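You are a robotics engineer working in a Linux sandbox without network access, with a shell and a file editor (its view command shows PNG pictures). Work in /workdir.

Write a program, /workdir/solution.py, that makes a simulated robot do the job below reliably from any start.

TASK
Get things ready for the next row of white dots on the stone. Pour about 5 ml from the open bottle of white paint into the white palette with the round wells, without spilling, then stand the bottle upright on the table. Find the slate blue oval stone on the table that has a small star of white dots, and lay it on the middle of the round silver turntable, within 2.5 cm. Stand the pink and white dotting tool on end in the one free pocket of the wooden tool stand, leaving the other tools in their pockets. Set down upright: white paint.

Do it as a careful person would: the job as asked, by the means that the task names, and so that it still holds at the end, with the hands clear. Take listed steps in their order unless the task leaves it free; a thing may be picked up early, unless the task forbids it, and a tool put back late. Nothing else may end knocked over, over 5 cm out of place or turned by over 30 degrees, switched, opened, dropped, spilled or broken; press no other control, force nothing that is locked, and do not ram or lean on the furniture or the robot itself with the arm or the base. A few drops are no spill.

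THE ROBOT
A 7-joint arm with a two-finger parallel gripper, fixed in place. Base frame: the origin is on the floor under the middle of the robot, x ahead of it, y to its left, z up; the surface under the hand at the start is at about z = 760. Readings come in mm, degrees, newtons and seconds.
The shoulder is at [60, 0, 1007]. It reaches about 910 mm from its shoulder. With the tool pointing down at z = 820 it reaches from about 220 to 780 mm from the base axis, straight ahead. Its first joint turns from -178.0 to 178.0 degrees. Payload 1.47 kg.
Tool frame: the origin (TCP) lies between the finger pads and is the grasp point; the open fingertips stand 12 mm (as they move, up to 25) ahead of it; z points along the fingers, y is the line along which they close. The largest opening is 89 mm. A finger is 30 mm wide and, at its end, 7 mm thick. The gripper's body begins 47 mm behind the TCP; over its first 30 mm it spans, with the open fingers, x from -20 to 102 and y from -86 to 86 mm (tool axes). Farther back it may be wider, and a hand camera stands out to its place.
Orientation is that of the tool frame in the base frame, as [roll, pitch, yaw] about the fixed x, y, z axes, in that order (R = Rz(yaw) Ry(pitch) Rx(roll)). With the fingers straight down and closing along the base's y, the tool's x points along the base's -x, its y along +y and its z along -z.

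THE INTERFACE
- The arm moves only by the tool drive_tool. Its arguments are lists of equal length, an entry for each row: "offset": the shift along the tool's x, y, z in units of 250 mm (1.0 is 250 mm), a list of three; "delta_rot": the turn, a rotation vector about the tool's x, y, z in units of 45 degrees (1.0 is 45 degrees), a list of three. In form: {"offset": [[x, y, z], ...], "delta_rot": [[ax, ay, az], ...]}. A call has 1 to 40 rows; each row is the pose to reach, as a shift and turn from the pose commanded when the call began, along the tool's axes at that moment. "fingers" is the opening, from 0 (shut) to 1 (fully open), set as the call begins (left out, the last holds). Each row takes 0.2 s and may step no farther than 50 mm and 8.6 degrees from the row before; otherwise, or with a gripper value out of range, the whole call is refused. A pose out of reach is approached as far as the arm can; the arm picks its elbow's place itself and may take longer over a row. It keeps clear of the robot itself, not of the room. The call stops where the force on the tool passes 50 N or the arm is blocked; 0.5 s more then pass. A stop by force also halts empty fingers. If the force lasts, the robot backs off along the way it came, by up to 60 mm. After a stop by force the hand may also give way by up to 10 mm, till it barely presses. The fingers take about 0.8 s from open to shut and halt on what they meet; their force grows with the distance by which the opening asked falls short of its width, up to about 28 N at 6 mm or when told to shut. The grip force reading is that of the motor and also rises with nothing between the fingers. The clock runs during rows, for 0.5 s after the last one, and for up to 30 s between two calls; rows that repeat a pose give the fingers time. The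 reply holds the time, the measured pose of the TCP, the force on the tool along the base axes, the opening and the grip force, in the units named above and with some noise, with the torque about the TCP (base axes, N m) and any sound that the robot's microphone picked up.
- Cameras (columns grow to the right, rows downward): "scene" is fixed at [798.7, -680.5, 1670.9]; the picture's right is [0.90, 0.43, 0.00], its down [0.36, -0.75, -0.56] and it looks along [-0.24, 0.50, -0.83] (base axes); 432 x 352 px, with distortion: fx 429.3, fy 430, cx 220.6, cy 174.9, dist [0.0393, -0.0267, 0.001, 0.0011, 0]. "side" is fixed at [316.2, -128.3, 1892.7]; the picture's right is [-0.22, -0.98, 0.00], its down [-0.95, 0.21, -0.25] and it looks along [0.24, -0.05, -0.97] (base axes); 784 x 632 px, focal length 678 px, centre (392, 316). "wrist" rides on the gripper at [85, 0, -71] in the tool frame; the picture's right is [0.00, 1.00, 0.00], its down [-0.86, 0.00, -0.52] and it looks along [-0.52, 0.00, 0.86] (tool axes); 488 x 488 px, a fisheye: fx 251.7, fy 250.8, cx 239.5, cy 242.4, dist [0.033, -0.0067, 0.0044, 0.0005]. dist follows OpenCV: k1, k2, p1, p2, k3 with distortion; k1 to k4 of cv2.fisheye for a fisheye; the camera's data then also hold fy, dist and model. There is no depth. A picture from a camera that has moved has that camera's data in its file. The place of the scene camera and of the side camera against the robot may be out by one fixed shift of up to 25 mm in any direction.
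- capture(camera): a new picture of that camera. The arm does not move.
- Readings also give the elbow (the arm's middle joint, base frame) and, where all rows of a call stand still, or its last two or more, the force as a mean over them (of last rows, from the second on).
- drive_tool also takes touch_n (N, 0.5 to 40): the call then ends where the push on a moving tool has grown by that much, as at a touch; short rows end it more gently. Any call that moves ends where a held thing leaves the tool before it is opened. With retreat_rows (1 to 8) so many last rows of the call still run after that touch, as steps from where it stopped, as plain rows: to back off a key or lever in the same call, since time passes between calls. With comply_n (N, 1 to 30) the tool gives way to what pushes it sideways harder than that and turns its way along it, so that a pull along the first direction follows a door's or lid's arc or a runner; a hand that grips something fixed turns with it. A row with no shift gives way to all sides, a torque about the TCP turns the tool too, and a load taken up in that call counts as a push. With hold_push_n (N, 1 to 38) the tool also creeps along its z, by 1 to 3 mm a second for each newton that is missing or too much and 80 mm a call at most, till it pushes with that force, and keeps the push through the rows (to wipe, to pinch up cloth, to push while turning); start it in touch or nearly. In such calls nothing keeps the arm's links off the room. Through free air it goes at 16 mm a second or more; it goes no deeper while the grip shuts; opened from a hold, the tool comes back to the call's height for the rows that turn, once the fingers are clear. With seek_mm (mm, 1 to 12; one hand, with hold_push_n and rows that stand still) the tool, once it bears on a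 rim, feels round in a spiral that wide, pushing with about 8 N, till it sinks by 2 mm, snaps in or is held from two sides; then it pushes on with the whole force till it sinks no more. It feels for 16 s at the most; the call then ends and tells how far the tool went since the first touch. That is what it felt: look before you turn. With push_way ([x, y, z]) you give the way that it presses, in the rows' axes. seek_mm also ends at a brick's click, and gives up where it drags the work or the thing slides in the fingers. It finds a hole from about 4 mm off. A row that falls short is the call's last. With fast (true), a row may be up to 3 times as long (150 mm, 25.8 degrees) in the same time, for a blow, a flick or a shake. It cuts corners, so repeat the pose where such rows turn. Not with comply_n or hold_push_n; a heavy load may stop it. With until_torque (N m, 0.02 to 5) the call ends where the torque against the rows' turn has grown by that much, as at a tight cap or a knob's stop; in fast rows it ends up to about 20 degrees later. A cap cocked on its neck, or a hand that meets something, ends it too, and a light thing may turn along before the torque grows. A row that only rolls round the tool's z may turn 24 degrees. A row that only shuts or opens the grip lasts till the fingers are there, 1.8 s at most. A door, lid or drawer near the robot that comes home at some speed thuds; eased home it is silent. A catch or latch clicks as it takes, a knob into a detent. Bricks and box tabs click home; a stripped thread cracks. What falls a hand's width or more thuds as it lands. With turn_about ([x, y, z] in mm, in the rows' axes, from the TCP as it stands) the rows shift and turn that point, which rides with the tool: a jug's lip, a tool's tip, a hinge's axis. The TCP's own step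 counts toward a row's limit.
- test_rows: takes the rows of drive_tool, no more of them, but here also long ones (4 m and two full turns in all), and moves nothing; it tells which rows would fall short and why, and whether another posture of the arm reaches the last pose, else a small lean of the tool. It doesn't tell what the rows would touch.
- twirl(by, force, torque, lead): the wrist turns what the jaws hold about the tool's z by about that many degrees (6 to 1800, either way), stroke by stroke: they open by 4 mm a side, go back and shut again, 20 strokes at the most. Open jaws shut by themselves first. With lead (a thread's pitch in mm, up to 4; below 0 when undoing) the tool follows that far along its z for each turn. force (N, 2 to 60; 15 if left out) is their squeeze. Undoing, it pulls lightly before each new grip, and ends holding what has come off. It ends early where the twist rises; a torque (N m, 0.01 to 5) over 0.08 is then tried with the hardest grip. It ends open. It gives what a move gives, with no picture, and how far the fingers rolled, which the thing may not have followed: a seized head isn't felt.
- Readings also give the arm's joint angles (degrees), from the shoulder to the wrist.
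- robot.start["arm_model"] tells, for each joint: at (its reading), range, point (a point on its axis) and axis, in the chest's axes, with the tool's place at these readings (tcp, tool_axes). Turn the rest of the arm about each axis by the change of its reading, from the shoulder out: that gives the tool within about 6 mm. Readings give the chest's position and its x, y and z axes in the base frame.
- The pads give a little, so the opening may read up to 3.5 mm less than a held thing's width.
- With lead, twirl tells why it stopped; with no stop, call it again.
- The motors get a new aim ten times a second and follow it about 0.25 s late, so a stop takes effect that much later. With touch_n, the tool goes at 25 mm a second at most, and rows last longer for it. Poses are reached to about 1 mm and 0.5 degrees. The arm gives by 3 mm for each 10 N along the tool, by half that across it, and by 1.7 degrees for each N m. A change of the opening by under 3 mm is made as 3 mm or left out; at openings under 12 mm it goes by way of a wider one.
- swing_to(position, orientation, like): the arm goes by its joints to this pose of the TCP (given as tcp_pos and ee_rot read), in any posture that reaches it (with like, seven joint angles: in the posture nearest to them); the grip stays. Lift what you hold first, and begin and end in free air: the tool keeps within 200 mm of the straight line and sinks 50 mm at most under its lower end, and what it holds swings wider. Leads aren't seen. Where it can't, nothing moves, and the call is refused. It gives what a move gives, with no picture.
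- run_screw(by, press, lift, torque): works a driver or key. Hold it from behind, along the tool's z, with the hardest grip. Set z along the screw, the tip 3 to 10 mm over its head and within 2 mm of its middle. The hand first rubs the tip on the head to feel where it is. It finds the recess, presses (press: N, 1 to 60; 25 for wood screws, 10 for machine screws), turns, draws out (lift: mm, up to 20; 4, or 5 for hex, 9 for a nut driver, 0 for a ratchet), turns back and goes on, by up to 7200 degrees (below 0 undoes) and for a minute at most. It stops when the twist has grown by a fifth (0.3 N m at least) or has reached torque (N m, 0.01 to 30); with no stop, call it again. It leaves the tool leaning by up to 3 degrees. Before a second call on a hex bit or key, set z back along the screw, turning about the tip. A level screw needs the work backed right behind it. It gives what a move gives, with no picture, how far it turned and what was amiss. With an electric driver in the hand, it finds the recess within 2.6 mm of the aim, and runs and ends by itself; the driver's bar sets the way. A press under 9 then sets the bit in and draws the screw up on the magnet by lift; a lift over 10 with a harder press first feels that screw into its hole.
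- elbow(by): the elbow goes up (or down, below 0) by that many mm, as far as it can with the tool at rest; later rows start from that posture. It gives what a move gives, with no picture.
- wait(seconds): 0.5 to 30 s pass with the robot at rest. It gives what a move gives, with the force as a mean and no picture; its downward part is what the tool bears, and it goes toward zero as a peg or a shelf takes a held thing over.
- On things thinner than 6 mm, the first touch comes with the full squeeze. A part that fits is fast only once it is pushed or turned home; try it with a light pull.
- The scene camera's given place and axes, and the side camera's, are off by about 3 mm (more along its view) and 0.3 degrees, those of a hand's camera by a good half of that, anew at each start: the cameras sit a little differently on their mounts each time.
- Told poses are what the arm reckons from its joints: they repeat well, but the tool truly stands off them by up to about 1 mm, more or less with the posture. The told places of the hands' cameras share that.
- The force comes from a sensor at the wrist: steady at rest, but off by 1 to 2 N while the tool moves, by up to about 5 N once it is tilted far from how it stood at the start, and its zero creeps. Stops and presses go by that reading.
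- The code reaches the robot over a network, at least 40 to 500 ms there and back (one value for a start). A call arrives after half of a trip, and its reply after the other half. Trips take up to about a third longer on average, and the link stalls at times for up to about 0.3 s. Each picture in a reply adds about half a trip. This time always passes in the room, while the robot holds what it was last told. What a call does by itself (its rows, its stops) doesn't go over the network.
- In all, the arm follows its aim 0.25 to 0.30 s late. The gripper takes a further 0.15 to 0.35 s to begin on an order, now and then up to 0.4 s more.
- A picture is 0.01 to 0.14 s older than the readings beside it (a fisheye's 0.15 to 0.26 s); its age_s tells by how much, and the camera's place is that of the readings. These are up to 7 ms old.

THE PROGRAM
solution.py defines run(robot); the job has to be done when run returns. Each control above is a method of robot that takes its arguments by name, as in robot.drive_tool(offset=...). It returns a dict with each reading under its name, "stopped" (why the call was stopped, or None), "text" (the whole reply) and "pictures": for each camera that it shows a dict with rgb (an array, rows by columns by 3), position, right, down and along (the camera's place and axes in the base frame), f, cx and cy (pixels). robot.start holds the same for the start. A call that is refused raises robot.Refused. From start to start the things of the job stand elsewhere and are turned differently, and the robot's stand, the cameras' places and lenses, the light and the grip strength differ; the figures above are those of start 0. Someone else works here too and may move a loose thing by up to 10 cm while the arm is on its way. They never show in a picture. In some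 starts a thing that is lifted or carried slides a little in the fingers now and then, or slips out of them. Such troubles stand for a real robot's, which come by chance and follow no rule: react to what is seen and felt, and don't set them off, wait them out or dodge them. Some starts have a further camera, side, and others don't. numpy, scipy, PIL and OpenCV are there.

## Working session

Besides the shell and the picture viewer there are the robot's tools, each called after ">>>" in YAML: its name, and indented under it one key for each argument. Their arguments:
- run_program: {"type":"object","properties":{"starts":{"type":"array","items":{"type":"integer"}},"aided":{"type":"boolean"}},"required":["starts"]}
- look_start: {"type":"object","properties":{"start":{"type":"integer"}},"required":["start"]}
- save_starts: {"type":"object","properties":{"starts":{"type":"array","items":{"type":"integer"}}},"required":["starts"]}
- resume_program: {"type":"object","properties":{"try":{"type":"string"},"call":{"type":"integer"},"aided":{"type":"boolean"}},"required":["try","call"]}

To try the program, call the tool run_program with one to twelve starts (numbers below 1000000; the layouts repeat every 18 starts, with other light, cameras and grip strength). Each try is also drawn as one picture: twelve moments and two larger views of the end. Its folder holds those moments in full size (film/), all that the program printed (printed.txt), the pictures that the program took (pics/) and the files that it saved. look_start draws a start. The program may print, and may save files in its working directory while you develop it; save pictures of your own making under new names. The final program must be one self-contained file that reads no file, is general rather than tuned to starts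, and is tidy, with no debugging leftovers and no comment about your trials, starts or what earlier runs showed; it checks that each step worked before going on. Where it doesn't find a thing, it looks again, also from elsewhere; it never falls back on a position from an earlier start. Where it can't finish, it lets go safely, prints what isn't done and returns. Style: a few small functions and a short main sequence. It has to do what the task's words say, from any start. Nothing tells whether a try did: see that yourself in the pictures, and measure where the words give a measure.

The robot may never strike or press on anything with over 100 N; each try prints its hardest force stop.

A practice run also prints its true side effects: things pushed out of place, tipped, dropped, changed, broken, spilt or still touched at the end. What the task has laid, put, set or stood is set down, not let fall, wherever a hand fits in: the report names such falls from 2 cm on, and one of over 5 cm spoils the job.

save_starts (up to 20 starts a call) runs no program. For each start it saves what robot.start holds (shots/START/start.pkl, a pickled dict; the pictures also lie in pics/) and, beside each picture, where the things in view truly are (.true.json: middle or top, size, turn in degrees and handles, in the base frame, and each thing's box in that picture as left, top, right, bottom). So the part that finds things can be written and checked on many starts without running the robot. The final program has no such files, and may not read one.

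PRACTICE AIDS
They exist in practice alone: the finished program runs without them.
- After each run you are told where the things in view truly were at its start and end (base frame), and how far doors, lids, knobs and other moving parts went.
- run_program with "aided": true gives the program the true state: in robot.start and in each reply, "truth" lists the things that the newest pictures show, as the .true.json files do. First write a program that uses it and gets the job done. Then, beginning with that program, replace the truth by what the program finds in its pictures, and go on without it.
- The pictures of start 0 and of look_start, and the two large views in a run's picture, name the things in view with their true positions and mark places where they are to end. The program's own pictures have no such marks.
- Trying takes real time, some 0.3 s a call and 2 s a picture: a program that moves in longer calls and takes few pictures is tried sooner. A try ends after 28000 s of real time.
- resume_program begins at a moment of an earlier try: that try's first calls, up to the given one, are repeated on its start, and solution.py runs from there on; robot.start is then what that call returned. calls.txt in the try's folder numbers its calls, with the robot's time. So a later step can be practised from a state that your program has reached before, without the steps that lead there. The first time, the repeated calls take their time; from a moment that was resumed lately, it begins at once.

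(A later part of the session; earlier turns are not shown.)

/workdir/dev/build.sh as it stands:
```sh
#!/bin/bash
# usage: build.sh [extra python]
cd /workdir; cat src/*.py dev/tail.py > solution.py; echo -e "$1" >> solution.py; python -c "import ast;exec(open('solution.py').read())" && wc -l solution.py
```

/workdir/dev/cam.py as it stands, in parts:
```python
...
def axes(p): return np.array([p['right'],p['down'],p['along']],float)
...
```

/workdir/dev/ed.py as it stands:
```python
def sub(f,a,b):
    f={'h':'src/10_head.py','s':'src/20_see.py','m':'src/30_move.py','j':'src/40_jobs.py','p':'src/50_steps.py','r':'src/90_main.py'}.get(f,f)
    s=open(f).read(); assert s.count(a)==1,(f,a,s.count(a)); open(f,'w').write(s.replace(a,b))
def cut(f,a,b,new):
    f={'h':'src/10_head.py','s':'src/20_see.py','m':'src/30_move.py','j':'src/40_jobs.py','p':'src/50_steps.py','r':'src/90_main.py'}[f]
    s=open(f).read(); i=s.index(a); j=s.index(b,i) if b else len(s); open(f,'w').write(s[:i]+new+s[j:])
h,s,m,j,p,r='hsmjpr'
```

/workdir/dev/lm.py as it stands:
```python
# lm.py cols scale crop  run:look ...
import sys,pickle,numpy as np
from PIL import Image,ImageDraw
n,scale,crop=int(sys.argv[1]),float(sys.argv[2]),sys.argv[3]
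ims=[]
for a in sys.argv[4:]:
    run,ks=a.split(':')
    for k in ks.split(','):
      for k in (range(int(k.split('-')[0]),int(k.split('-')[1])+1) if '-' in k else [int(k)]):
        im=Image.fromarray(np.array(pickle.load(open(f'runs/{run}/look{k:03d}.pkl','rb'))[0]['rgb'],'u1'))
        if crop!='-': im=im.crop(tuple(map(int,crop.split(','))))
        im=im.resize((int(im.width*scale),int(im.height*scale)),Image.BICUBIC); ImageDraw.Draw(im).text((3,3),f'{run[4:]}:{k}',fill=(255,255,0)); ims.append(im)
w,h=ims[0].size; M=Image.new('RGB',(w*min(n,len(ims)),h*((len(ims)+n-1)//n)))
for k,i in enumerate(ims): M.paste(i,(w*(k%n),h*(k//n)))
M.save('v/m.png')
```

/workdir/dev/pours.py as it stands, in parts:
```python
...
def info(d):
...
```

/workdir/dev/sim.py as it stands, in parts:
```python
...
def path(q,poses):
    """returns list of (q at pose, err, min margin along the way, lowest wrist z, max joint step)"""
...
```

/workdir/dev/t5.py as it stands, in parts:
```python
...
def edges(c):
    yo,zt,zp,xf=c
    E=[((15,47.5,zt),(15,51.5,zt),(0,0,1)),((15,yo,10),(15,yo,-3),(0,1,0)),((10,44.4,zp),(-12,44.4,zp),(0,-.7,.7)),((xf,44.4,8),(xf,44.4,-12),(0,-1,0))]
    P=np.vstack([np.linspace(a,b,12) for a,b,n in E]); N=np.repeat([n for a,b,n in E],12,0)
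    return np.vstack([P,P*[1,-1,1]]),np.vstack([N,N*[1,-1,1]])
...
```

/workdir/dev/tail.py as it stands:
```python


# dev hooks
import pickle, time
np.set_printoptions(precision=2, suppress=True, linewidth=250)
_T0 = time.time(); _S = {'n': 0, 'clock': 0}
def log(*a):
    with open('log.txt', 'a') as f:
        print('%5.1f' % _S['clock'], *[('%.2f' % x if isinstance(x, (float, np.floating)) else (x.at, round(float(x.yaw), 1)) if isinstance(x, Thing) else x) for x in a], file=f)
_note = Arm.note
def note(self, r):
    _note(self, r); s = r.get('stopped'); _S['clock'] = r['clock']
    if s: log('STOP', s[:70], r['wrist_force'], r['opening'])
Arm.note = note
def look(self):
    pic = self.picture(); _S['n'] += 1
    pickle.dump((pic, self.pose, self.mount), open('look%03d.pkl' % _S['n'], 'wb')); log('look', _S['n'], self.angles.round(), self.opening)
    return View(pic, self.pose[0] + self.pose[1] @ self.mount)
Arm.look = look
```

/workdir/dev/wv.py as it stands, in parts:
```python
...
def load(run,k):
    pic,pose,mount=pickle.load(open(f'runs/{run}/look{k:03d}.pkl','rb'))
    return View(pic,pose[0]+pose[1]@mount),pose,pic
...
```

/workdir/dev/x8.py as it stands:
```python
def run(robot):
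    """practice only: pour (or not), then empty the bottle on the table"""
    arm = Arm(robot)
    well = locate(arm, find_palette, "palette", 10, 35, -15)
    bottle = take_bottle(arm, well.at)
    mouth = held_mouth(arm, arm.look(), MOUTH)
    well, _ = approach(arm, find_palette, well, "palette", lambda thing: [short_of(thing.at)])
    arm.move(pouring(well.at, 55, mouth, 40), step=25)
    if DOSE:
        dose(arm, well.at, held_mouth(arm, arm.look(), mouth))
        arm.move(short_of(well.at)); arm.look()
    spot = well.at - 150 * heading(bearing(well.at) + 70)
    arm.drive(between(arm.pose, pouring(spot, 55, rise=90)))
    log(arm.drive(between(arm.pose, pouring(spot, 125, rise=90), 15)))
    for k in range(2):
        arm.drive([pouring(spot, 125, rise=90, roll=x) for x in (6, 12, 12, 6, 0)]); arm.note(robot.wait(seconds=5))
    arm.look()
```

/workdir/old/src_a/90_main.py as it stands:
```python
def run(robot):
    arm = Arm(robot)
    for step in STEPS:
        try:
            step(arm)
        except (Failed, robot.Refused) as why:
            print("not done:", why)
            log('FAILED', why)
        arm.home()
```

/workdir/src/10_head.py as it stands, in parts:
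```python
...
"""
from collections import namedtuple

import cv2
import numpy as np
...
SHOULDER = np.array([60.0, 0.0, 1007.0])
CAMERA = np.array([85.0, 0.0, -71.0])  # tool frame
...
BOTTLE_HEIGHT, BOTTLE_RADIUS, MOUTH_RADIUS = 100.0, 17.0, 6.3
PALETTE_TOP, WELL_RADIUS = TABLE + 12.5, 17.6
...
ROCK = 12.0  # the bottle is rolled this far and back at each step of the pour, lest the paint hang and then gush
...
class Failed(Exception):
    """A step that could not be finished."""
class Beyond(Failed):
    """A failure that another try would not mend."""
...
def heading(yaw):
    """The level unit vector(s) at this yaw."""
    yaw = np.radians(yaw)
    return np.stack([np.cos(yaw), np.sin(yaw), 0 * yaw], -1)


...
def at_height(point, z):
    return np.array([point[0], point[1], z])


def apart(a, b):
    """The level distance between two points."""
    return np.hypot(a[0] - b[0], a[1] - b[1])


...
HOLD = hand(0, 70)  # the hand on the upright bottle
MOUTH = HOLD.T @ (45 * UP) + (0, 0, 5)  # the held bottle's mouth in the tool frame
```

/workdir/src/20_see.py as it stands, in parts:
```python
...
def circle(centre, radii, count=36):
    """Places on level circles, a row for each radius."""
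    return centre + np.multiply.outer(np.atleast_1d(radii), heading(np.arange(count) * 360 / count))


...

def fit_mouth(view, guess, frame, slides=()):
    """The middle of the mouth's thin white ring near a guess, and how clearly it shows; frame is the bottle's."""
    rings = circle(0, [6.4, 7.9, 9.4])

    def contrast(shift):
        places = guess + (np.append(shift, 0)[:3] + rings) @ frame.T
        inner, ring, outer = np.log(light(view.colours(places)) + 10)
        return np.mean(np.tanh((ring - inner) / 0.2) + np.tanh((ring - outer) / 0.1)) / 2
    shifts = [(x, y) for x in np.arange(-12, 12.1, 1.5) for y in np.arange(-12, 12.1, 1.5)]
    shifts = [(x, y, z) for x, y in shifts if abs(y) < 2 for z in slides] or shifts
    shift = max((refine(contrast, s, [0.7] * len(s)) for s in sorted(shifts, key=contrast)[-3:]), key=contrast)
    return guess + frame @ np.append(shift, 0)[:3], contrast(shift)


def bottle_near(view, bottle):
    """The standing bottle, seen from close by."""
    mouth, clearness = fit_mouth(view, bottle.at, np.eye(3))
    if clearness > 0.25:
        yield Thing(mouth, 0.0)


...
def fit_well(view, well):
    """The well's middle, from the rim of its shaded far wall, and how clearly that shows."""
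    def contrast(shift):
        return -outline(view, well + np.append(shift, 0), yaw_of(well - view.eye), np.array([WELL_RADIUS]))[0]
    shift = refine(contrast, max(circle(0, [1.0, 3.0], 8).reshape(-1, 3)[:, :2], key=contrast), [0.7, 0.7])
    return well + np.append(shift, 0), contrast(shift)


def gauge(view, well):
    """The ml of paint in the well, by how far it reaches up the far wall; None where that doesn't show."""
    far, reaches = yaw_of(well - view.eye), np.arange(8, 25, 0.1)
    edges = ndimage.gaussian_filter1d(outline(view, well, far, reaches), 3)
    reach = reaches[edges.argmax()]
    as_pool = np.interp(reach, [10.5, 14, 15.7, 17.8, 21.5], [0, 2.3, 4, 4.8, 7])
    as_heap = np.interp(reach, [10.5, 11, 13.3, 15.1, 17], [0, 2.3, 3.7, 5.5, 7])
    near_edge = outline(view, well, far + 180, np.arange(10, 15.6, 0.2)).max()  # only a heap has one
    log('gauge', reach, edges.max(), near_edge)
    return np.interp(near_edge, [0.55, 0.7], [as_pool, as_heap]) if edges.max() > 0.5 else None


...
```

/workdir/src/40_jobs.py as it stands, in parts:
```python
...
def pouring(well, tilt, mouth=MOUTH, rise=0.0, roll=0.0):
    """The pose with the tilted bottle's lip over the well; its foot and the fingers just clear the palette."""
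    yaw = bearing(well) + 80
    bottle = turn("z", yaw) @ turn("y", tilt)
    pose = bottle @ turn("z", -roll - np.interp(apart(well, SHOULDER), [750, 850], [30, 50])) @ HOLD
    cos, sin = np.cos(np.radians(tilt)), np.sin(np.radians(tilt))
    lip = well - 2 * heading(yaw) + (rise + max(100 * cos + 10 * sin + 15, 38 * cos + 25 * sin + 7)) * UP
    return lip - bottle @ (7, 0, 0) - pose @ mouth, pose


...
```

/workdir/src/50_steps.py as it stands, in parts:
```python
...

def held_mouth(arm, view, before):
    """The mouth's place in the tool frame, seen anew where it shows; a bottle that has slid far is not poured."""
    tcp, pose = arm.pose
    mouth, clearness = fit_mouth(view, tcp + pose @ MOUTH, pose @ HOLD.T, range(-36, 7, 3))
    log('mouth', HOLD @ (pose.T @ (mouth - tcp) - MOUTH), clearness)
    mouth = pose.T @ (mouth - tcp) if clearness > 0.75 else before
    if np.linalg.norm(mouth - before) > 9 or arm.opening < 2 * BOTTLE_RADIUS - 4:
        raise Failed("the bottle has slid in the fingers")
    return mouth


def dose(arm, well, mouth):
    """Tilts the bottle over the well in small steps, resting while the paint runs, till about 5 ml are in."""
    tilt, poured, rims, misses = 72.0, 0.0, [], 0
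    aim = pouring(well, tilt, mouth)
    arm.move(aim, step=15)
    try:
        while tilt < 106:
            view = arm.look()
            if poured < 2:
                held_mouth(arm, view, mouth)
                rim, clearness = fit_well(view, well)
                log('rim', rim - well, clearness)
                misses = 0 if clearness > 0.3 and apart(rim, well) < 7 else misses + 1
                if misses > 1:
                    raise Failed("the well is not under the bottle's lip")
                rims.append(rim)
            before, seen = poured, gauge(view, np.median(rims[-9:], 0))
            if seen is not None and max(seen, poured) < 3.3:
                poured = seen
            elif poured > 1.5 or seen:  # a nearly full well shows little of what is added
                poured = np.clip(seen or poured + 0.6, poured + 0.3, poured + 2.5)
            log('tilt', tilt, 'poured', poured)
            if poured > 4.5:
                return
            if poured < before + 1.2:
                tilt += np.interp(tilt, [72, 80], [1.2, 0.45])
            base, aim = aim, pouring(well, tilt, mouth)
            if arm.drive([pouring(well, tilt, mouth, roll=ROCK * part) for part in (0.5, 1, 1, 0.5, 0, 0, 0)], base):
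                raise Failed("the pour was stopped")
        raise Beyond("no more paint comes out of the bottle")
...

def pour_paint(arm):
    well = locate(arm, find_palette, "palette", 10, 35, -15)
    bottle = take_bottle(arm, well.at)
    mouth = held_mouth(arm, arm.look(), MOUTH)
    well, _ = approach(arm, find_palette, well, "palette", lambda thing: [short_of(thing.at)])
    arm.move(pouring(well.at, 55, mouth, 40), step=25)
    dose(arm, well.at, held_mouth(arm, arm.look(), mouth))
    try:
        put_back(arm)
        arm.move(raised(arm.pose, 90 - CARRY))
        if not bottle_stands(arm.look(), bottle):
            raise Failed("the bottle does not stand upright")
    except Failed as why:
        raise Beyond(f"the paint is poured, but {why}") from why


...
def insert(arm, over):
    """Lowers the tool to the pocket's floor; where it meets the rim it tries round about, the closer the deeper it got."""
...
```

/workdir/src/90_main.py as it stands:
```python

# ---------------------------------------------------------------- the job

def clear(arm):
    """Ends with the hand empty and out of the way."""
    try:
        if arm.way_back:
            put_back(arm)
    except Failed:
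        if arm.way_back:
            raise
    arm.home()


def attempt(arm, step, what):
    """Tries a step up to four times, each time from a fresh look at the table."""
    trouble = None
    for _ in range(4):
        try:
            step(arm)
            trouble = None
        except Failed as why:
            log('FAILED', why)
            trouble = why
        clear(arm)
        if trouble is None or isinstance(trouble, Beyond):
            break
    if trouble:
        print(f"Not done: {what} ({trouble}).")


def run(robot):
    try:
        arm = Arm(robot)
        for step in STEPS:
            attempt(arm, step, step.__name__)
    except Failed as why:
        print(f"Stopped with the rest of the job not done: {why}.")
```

```bash
cd /workdir && grep "mouth" runs/038_start1010/log.txt | tr -s ' ' | tr '\n' ';'; echo; grep "mouth" runs/037_start1010/log.txt | head -16| tr -s ' ' | tr '\n' ';'; python dev/lm.py 6 1.3 150,150,330,340 038_start1010:7,8,9,10,19,20
```

```text
 34.4 mouth [-0.05 0.16 -0.02] 0.99; 42.6 mouth [ 0.61 -0.57 0.33] 0.88; 46.2 mouth [-1.68 -0.86 3.51] 0.74; 49.5 mouth [-1.7 -0.99 3.4 ] 0.74; 52.8 mouth [-4.56 -0.97 4.25] 0.76; 56.1 mouth [-4.64 -1. 4.23] 0.76; 59.4 mouth [-4.71 -0.93 4.35] 0.75; 62.8 mouth [-4.6 -1. 4.18] 0.75; 66.1 mouth [-4.71 -0.88 4.27] 0.75; 69.5 mouth [-4.6 -0.78 4.02] 0.74; 72.8 mouth [-4.45 -0.86 3.71] 0.75; 76.0 mouth [-4.41 -0.88 3.47] 0.76; 79.2 mouth [-4.62 -0.81 4.01] 0.76; 82.6 mouth [-4.62 -0.81 4.03] 0.74; 85.9 mouth [-7.73 -0.68 5.62] 0.79;
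 34.1 mouth [-0.05 0.35 -0.9 ] 0.99; 42.3 mouth [ 1.46 -0.64 -0.25] 0.87; 45.7 mouth [ 0.24 -0.54 1.64] 0.69; 48.3 mouth [-0.81 -0.82 3.06] 0.70; 50.8 mouth [-0.53 -1. 2.45] 0.70; 53.3 mouth [ 0.6 -0.42 1.27] 0.69; 55.8 mouth [-0.92 -0.66 3.24] 0.67; 58.3 mouth [ 0.54 -0.72 0.94] 0.66; 60.8 mouth [-1.46 -0.67 4.01] 0.66; 63.3 mouth [-0.92 -0.69 3.28] 0.68; 65.8 mouth [-0.86 -0.75 3.05] 0.68; 68.2 mouth [-0.94 -0.29 3.34] 0.70; 70.8 mouth [-0.66 -0.37 2.99] 0.70; 73.3 mouth [-1.61 -0.53 4.32] 0.69; 75.8 mouth [-1.25 -0.57 3.81] 0.71; 78.2 mouth [-1.24 -0.59 3.59] 0.67;
```

View /workdir/v/m.png

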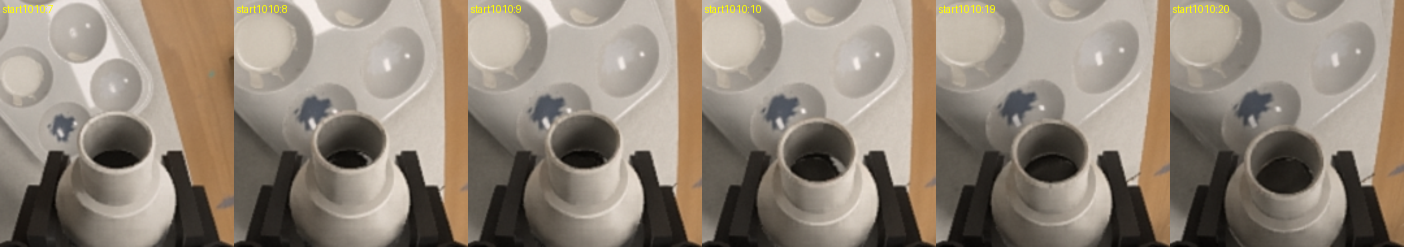

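```bash
cd /workdir && cat > /tmp/e.py <<'E'
exec(open('dev/ed.py').read())
sub(h,'from collections import namedtuple\n','from collections import namedtuple\nfrom itertools import product\n')
sub(s,'''def fit_mouth(view, guess, frame, slides=()):
    """The middle of the mouth's thin white ring near a guess, and how clearly it shows; frame is the bottle's."""''','''def fit_mouth(view, guess, frame, *spans):
    """The middle of the mouth's thin white ring and how clearly it shows, sought in spans along the bottle's axes."""''')
sub(s,'''    shifts = [(x, y) for x in np.arange(-12, 12.1, 1.5) for y in np.arange(-12, 12.1, 1.5)]
    shifts = [(x, y, z) for x, y in shifts if abs(y) < 2 for z in slides] or shifts
''','''    shifts = product(*[np.arange(low, high + 0.1, 1.5) for low, high in spans])
''')
sub(s,'fit_mouth(view, bottle.at, np.eye(3))','fit_mouth(view, bottle.at, np.eye(3), (-12, 12), (-12, 12))')
sub(s,'''    return np.interp(near_edge, [0.55, 0.7], [as_pool, as_heap]) if edges.max() > 0.5 else None''','''    return (as_heap if near_edge > 0.48 else as_pool) if edges.max() > 0.5 else None''')
E
python /tmp/e.py && cat > dev/t24.py <<'E'
import sys,glob,re; sys.path.insert(0,'dev')
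from pours import *
np.set_printoptions(precision=1,suppress=True,linewidth=250)
for d in sorted(glob.glob('runs/03[2578]*')):
    I=info(d)
    if not I: continue
    ks,t,c=I; out=[]; mouth=MOUTH
    for k in [ks[0]-1]+ks+([20] if '038_start1010' in d else []):
        v,pose,pic=load(d[5:],k)
        m,cl=fit_mouth(v,pose[0]+pose[1]@mouth,pose[1]@HOLD.T,(-3,3),(0,0))
        if cl>0.45: mouth=pose[1].T@(m-pose[0])
        out.append(HOLD@(mouth-MOUTH))
    out=np.array(out); print(d[5:],out[::4,0],out[-1],'max step %.1f'%np.abs(np.diff(out,axis=0)).max())
E
python dev/t24.py
```

```text
032_start1008 [-0.8 -0.6 -0.7 -0.  -0.  -0.  -0.  -0.  -0.  -0.9] [-0.9 -1.5  0. ] max step 1.4
032_start1009 [1.4 1.2 1.4 1.3 1.3 1.3 1.4 1.5 1.5 0.8] [ 0.8 -1.2 -0. ] max step 0.7
032_start1010 [1.8 1.6 1.8 1.9 1.7 1.8 1.7 1.7 1.7 1.7 1.8 1.8] [ 1.8 -0.6  0. ] max step 0.3
032_start1011 [-1.3 -1.2 -1.5 -1.1 -1.1 -1.  -1.  -1.  -1.  -1. ] [-1.  -0.6  0. ] max step 0.5
032_start1012 [1.2 0.9 0.8 0.8 0.8 0.9 0.2 0.2 0.2 0.2] [ 0.2 -0.1 -0. ] max step 0.8
032_start1014 [-0.3 -0.2 -0.2 -0.2 -0.3  0.  -0.1  0.2  0.3] [ 0.2 -0.4  0. ] max step 1.1
032_start1016 [-0.1 -0.3 -0.2 -0.1 -0.1 -0.1 -0.2  0.1  0.4  0.6] [ 0.6 -0.3 -0. ] max step 1.5
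032_start1017 [0.2 0.4 0.5 0.3 0.3 0.3 0.3 0.3] [ 0.3 -0.3  0. ] max step 0.2
032_start1018 [ 0.   0.   0.   0.   0.  -0.9 -0.8 -0.8 -0.8 -0.8 -0.8] [-0.8  0.   0. ] max step 0.8
032_start1019 [-0.2 -0.2 -0.2 -0.2 -0.2 -0.2 -0.2 -0.2] [-0.2 -0.5  0. ] max step 0.0
032_start1020 [-0.8 -0.5 -0.6 -0.6 -0.6 -0.6 -0.6 -0.6 -0.6 -0.6] [-0.6 -0.6  0. ] max step 0.2
035_start1010 [0.5 0.7 0.4 0.6 0.7 0.7 0.6 0.7 0.6 0.7] [-0.3 -1.4 -0. ] max step 1.0
035_start1012 [0.5 0.3 0.3 0.3 0.3 0.3 0.2 0.2 0.2] [ 0.2 -0.7  0. ] max step 0.2
035_start1013 [-0.8 -0.7 -0.6 -0.7 -0.6 -0.7 -0.6 -0.1 -0.2  0.   0.  -0.2] [-0.6  0.1 -0. ] max step 0.7
035_start1014 [ 0.2  0.4  0.2  0.3  0.3  0.3  0.3  0.5 -0.6 -0. ] [-0.2 -1.2 -0. ] max step 0.9
035_start1015 [-1.1 -1.1 -1.1 -1.1 -1.1 -1.1 -1.1 -1.1 -1.1] [-1.1 -0.3  0. ] max step 0.0
035_start1017 [-1.3 -1.1 -1.2 -1.1 -1.1 -1.1 -1.1 -1.1 -1.1] [-1.1 -0.2 -0. ] max step 0.2
035_start1021 [-0.2 -0.2 -0.2 -0.2 -0.2 -0.2 -0.2 -0.2 -0.2 -0.2] [-0.2  0.1 -0. ] max step 0.0
035_start1022 [0. 0. 0. 0. 0. 0. 0. 0. 0. 0.] [ 0.  -0.6  0. ] max step 0.0
035_start1023 [-1.3 -1.4 -1.3 -1.2 -1.3 -1.1 -1.1 -1.1 -1.8 -1.9 -2.4 -1.7 -1.7] [-1.7 -1.1  0. ] max step 0.8
035_start1024 [0.2 0.4 0.1 0.1 0.1 0.1 0.1 0.1] [ 0.1 -0.5  0. ] max step 0.4
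035_start1025 [-0.6 -0.4 -0.3 -0.2 -0.  -0.  -0.1 -1. ] [-1.1 -0.6 -0. ] max step 1.4
035_start1026 [-1.2 -1.1 -1.1 -1.1 -1.1 -1.1 -0.9 -0.9 -0.9] [-0.9 -0.5  0. ] max step 0.1
037_start1008 [-0.3 -0.  -0.2  0.   0.   0.   0.3 -0.8 -0.7] [-0.2 -1.6 -0. ] max step 1.1
037_start1010 [1.3 1.4 1.4 1.3 1.5 1.5 1.4 1.5 0.5 0.5] [ 0.5 -0.5  0. ] max step 0.9
037_start1012 [ 0.5  0.8  0.9 -0.   0.8  0.7  0.6  0.8  0.8  1.2] [ 1.2 -1.1 -0. ] max step 0.8
037_start1013 [-0.7 -0.7] [-0.6 -0.4 -0. ] max step 0.3
037_start1023 [-0.1  0.   0.1  0.2  0.3  0.1  0.3  0.5  0.5  0.5  0.4] [ 0.7 -0.5 -0. ] max step 0.3
037_start1025 [-1.2 -0.7 -0.9 -1.4 -1.3 -0.5 -1.8 -1.5] [-1.5 -0.7  0. ] max step 1.3
038_start1008 [-0.6 -0.7 -0.7 -1.2 -1.3 -1.4 -0.5 -0.8 -1.1] [-1.1 -1.3  0. ] max step 0.9
038_start1010 [ 0.9 -2.  -2.1 -2.1] [-4.7 -0.4  0. ] max step 2.7
038_start1012 [0.7 0.6 0.7 0.3 0.5 0.8 1.  1. ] [ 0.8 -0.6  0. ] max step 0.5
038_start1013 [-0.9 -0.8 -0.3  0.2  0.6  0.4  1.5  0.9  1.9] [2.1 0.2 0. ] max step 0.9
038_start1023 [-0.7 -0.8 -1.1 -1.  -0.9 -0.8 -0.6 -0.5 -0.1 -1. ] [-0.8 -1.1 -0. ] max step 1.1
038_start1025 [0.5 0.7 0.9 1.3 1.4 1.6 1.8 1.8] [ 1.3 -0.6  0. ] max step 0.5
```

```bash
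cd /workdir && cat > dev/t25.py <<'E'
import sys,glob,re; sys.path.insert(0,'dev')
from pours import *
from multiprocessing import Pool
np.set_printoptions(precision=2,suppress=True,linewidth=250)
def one(d):
    I=info(d)
    if not I: return ''
    ks,t,c=I; out=[]; mouth=MOUTH; pre=[]
    for k in [ks[0]-3,ks[0]-2,ks[0]-1]+ks[::2]:
        v,pose,pic=load(d[5:],k); at=pose[0]+pose[1]@mouth; fr=pose[1]@HOLD.T
        m,cl=fit_mouth(v,at,fr,(-3,3),(0,0))
        w,cw=fit_mouth(v,at,fr,(-12,12),(0,0),(-36,6))
        if cl>0.45: mouth=pose[1].T@(m-pose[0])
        if k<ks[0]: pre.append('%.2f/%.2f'%(cl,cw))
        if np.linalg.norm(w-at)>7: out.append((round(cw-cl,2),round(cw,2),k))
    return '%s %s far: %s'%(d[5:],pre,[tuple(map(float,o)) for o in sorted(out)[-2:]])
with Pool(2) as p:
    for r in p.map(one,sorted(glob.glob('runs/03[258]*'))): print(r)
v,pose,pic=load('035_start1015',5); at=pose[0]+pose[1]@MOUTH; fr=pose[1]@HOLD.T
print(fit_mouth(v,at,fr,(-3,3),(0,0))[1],fit_mouth(v,at,fr,(-12,12),(0,0),(-36,6))[1])
E
time python dev/t25.py
```

```text
032_start1008 ['0.98/0.99', '0.97/0.97', '0.81/0.82'] far: [(0.30000001192092896, 0.6800000071525574, 38.0), (0.4000000059604645, 0.6899999976158142, 28.0)]
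032_start1009 ['0.99/0.99', '0.98/0.98', '0.95/0.95'] far: [(0.12999999523162842, 0.5299999713897705, 46.0), (0.2199999988079071, 0.5699999928474426, 48.0)]
032_start1010 ['0.99/0.99', '0.92/0.92', '0.84/0.85'] far: [(0.15000000596046448, 0.6399999856948853, 46.0), (0.2199999988079071, 0.6200000047683716, 44.0)]
032_start1011 ['0.94/0.94', '0.96/0.96', '0.85/0.85'] far: [(0.33000001311302185, 0.6499999761581421, 40.0), (0.3400000035762787, 0.6600000262260437, 42.0)]
032_start1012 ['0.99/0.99', '0.92/0.92', '0.79/0.79'] far: [(0.3199999928474426, 0.6600000262260437, 38.0), (0.33000001311302185, 0.6600000262260437, 42.0)]
032_start1014 ['0.99/0.99', '0.94/0.94', '0.94/0.94'] far: []

032_start1016 ['1.00/1.00', '0.98/0.99', '0.91/0.91'] far: []
032_start1017 ['0.99/0.99', '0.96/0.97', '0.88/0.90'] far: []
032_start1018 ['1.00/1.00', '0.81/0.82', '0.42/0.61'] far: [(0.28999999165534973, 0.6499999761581421, 39.0), (0.3499999940395355, 0.5899999737739563, 41.0)]
032_start1019 ['0.99/0.99', '0.91/0.93', '0.57/0.67'] far: [(0.3100000023841858, 0.5, 24.0), (0.33000001311302185, 0.5199999809265137, 28.0)]
032_start1020 ['0.82/0.84', '0.97/0.97', '0.85/0.85'] far: [(0.3700000047683716, 0.5899999737739563, 37.0), (0.38999998569488525, 0.6000000238418579, 31.0)]
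035_start1010 ['0.99/0.99', '0.95/0.95', '0.87/0.87'] far: []
035_start1012 ['0.99/0.99', '0.92/0.92', '0.81/0.83'] far: [(0.18000000715255737, 0.6299999952316284, 30.0), (0.27000001072883606, 0.6100000143051147, 36.0)]
035_start1013 ['0.99/0.99', '0.87/0.87', '0.92/0.92'] far: []
035_start1014 ['0.79/0.79', '0.97/0.97', '0.94/0.94'] far: []
035_start1015 ['1.00/1.00', '0.76/0.77', '0.58/0.70'] far: [(0.27000001072883606, 0.6000000238418579, 41.0), (0.2800000011920929, 0.5899999737739563, 35.0)]
035_start1017 ['0.99/0.99', '0.95/0.95', '0.88/0.89'] far: [(0.3100000023841858, 0.5699999928474426, 39.0), (0.4000000059604645, 0.5899999737739563, 43.0)]
035_start1021 ['0.68/0.69', '0.89/0.89', '0.75/0.76'] far: [(0.3400000035762787, 0.5199999809265137, 42.0), (0.3700000047683716, 0.5400000214576721, 38.0)]
035_start1022 ['0.99/0.99', '0.84/0.84', '0.69/0.69'] far: [(0.25999999046325684, 0.5299999713897705, 47.0), (0.2800000011920929, 0.5, 31.0)]
035_start1023 ['0.98/0.98', '0.96/0.96', '0.94/0.94'] far: []
035_start1024 ['0.78/0.84', '0.82/0.82', '0.58/0.59'] far: [(0.25, 0.6399999856948853, 26.0), (0.28999999165534973, 0.5899999737739563, 32.0)]
035_start1025 ['0.71/0.76', '0.97/0.97', '0.92/0.92'] far: []
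035_start1026 ['0.99/0.99', '0.94/0.94', '0.86/0.86'] far: []
038_start1008 ['0.98/0.98', '0.97/0.97', '0.87/0.88'] far: []
038_start1010 ['0.99/0.99', '0.95/0.95', '0.87/0.88'] far: []
038_start1012 ['0.99/0.99', '0.91/0.91', '0.78/0.78'] far: [(0.10999999940395355, 0.550000011920929, 34.0)]
038_start1013 ['0.99/0.99', '0.89/0.89', '0.92/0.92'] far: []
038_start1023 ['0.98/0.98', '0.97/0.97', '0.95/0.95'] far: []
038_start1025 ['0.75/0.78', '0.98/0.98', '0.93/0.93'] far: [(0.25, 0.6499999761581421, 30.0), (0.25999999046325684, 0.6600000262260437, 34.0)]
0.13106994 0.99535507
real	0m59.466s
user	1m50.896s
sys	0m0.857s
```

```bash
cd /workdir && cat > /tmp/e.py <<'E'
exec(open('dev/ed.py').read())
sub(h,'''HOVER = ''','''FLOW = 1.6  # ml that leave the bottle for each further degree of tilt
HOVER = ''')
sub(j,'''lip = well - 2 * heading(yaw) + ''','''lip = well + 4 * heading(yaw) + ''')
sub(j,'''"""The pose with the tilted bottle's lip over the well; its foot and the fingers just clear the palette."""''','''"""The pose with the lip just past the well's middle, as paint curls back; foot and fingers clear the palette."""''')
cut(p,'def held_mouth(','def pour_paint(','''def held_mouth(arm, view, before):
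    """The mouth's place in the tool frame, seen anew where it shows; a bottle that has slid far is not poured."""
    tcp, pose = arm.pose
    guess, frame = tcp + pose @ before, pose @ HOLD.T
    near, clearness = fit_mouth(view, guess, frame, (-3, 3), (0, 0))
    far, far_clearness = fit_mouth(view, guess, frame, (-12, 12), (0, 0), (-36, 6))
    seen = far if far_clearness > max(0.78, clearness + 0.05) else near if clearness > 0.45 else guess
    mouth = pose.T @ (seen - tcp)
    log('mouth', HOLD @ (mouth - MOUTH), clearness, far_clearness)
    if np.linalg.norm(mouth - MOUTH) > 11 or arm.opening < 2 * BOTTLE_RADIUS - 4:
        raise Failed("the bottle has slid in the fingers")
    return mouth


def well_middle(view, well, rims):
    """The well's middle by its rim in this picture and the last ones, to which it adds this one."""
    rim, clearness = fit_well(view, well)
    log('rim', rim - well, clearness)
    rims.append((rim, clearness > 0.3 and apart(rim, well) < 7))
    if len(rims) > 1 and not (rims[-1][1] or rims[-2][1]):
        raise Failed("the well is not under the bottle's lip")
    return np.median([rim for rim, _ in rims[-9:]], 0)


def dose(arm, well, mouth):
    """Tilts the bottle over the well in small steps till about 5 ml are in."""
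    tilt, poured, now, rims = 76.0, 0.0, mouth, []
    onsets = [np.inf] * 3  # the tilt at which the paint began to run, as each reading of the gauge has it
    aim = pouring(well, tilt, mouth)
    arm.move(aim, step=15)
    try:
        while tilt < 106:
            view = arm.look()
            if poured < 2:
                now, middle = held_mouth(arm, view, now), well_middle(view, well, rims)
            seen = gauge(view, middle)
            if seen is not None:
                onsets.append(tilt - seen / FLOW if seen > 1.5 else np.inf)
            poured = max(0, FLOW * (tilt - np.median(onsets[-3:])))
            log('tilt', tilt, 'poured', poured)
            if poured > 4.5:
                return
            tilt += np.interp(tilt, [78, 82], [1.0, 0.4])
            target = well - at_height(aim[1] @ (now - mouth), 0)
            rows = [pouring(target, tilt, mouth, roll=ROCK * part) for part in (0.5, 1, 1, 0.5, 0, 0, 0)]
            if arm.drive(rows, aim):
                raise Failed("the pour was stopped")
            aim = rows[-1]
        raise Beyond("no more paint comes out of the bottle")
    finally:
        if arm.way_back:
            arm.move(pouring(well, tilt - 10, mouth), pouring(well, 55, mouth, 50), step=25)


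''')
E
python /tmp/e.py && python - <<'E'
s=open('/workdir/dev/x8.py').read()
s=s.replace("        dose(arm, well.at, held_mouth(arm, arm.look(), mouth))\n","        try: dose(arm, well.at, held_mouth(arm, arm.look(), mouth))\n        except Failed as why: print(why)\n")
open('/workdir/dev/x8.py','w').write(s)
E
dev/build.sh "$(cat dev/x8.py)\nDOSE=True" && cat > dev/t26.py <<'E'
# dry run of dose() on stored pictures with a fake arm
import sys; sys.path.insert(0,'dev')
from pours import *
exec(open('src/50_steps.py').read())
log=print
d='runs/038_start1023'; ks,t,c=info(d); it=iter(ks[-16:])
class A:
    way_back=1; opening=33.5
    def move(s,*a,**k): pass
    def drive(s,*a,**k): pass
    def look(s):
        v,s.pose,_=load(d[5:],next(it)); return v
try: dose(A(),c,MOUTH); print('done')
except StopIteration: print('out of pictures')
E
python dev/t26.py | tail -12; python - <<'E'
import sys; sys.path.insert(0,'/workdir/dev')
import os; os.chdir('/workdir')
from wv import *
# angular gap between the well's far rim and the bottle's neck, seen from the camera
for dist in (650,850):
  for tilt in (78,88,95):
    well=at_height(SHOULDER+np.array([dist,0,0]),PALETTE_TOP); tcp,pose=pouring(well,tilt); eye=tcp+pose@CAMERA; B=pose@HOLD.T
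    neck=np.vstack([(circle(0,[r],72)[0]+[0,0,z])@B.T+tcp+pose@MOUTH for r,z in ((9,0),(9,-14),(17,-25))])
    u=lambda p:(p-eye)/np.linalg.norm(p-eye,axis=-1,keepdims=True)
    print(dist,tilt,'gap deg %.1f'%np.degrees(np.arccos((u(neck)@u(circle(well,[19.5],72)[0]).T).max())),'elev %.0f'%np.degrees(np.arctan2(eye[2]-well[2],apart(eye,well))))
E
```

```text
927 solution.py
mouth [-3.17913173 -0.00476726  4.46368716] 0.5420573 0.570025
rim [-0.01799324  0.52371298  0.        ] 0.8486904
tilt 83.35233656250001 poured 0
mouth [-3.11625808 -0.03768391  4.46368716] 0.68761486 0.6928673
rim [-0.17158203 -1.44160156  0.        ] 0.5869542
tilt 83.75233656250002 poured 0
mouth [-3.02303382  0.06421738  4.46368716] 0.5442693 0.5607434
rim [-0.24036598 -1.71524734  0.        ] 0.64491606
tilt 84.15233656250003 poured 3.030434782608677
tilt 84.55233656250003 poured 3.670434782608686
tilt 84.95233656250004 poured 4.310434782608695
out of pictures
650 78 gap deg 5.5 elev 60
650 88 gap deg 5.2 elev 50
650 95 gap deg 5.6 elev 43
850 78 gap deg 8.8 elev 55
850 88 gap deg 7.8 elev 44
850 95 gap deg 7.9 elev 37
```

```bash
cd /workdir; ls; cat dev/build.sh; cat dev/x8.py; wc -l src/*
```

```text
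dev
old
pics
runs
shots
solution.py
src
start0
v
#!/bin/bash
# usage: build.sh [extra python]
cd /workdir; cat src/*.py dev/tail.py > solution.py; echo -e "$1" >> solution.py; python -c "import ast;exec(open('solution.py').read())" && wc -l solution.py
def run(robot):
    """practice only: pour (or not), then empty the bottle on the table"""
    arm = Arm(robot)
    well = locate(arm, find_palette, "palette", 10, 35, -15)
    bottle = take_bottle(arm, well.at)
    mouth = held_mouth(arm, arm.look(), MOUTH)
    well, _ = approach(arm, find_palette, well, "palette", lambda thing: [short_of(thing.at)])
    arm.move(pouring(well.at, 55, mouth, 40), step=25)
    if DOSE:
        try: dose(arm, well.at, held_mouth(arm, arm.look(), mouth))
        except Failed as why: print(why)
        arm.move(short_of(well.at)); arm.look()
    spot = well.at - 150 * heading(bearing(well.at) + 70)
    arm.drive(between(arm.pose, pouring(spot, 55, rise=90)))
    log(arm.drive(between(arm.pose, pouring(spot, 125, rise=90), 15)))
    for k in range(2):
        arm.drive([pouring(spot, 125, rise=90, roll=x) for x in (6, 12, 12, 6, 0)]); arm.note(robot.wait(seconds=5))
    arm.look()
   82 src/10_head.py
  268 src/20_see.py
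  188 src/30_move.py
   68 src/40_jobs.py
  244 src/50_steps.py
   39 src/90_main.py
  889 total
```

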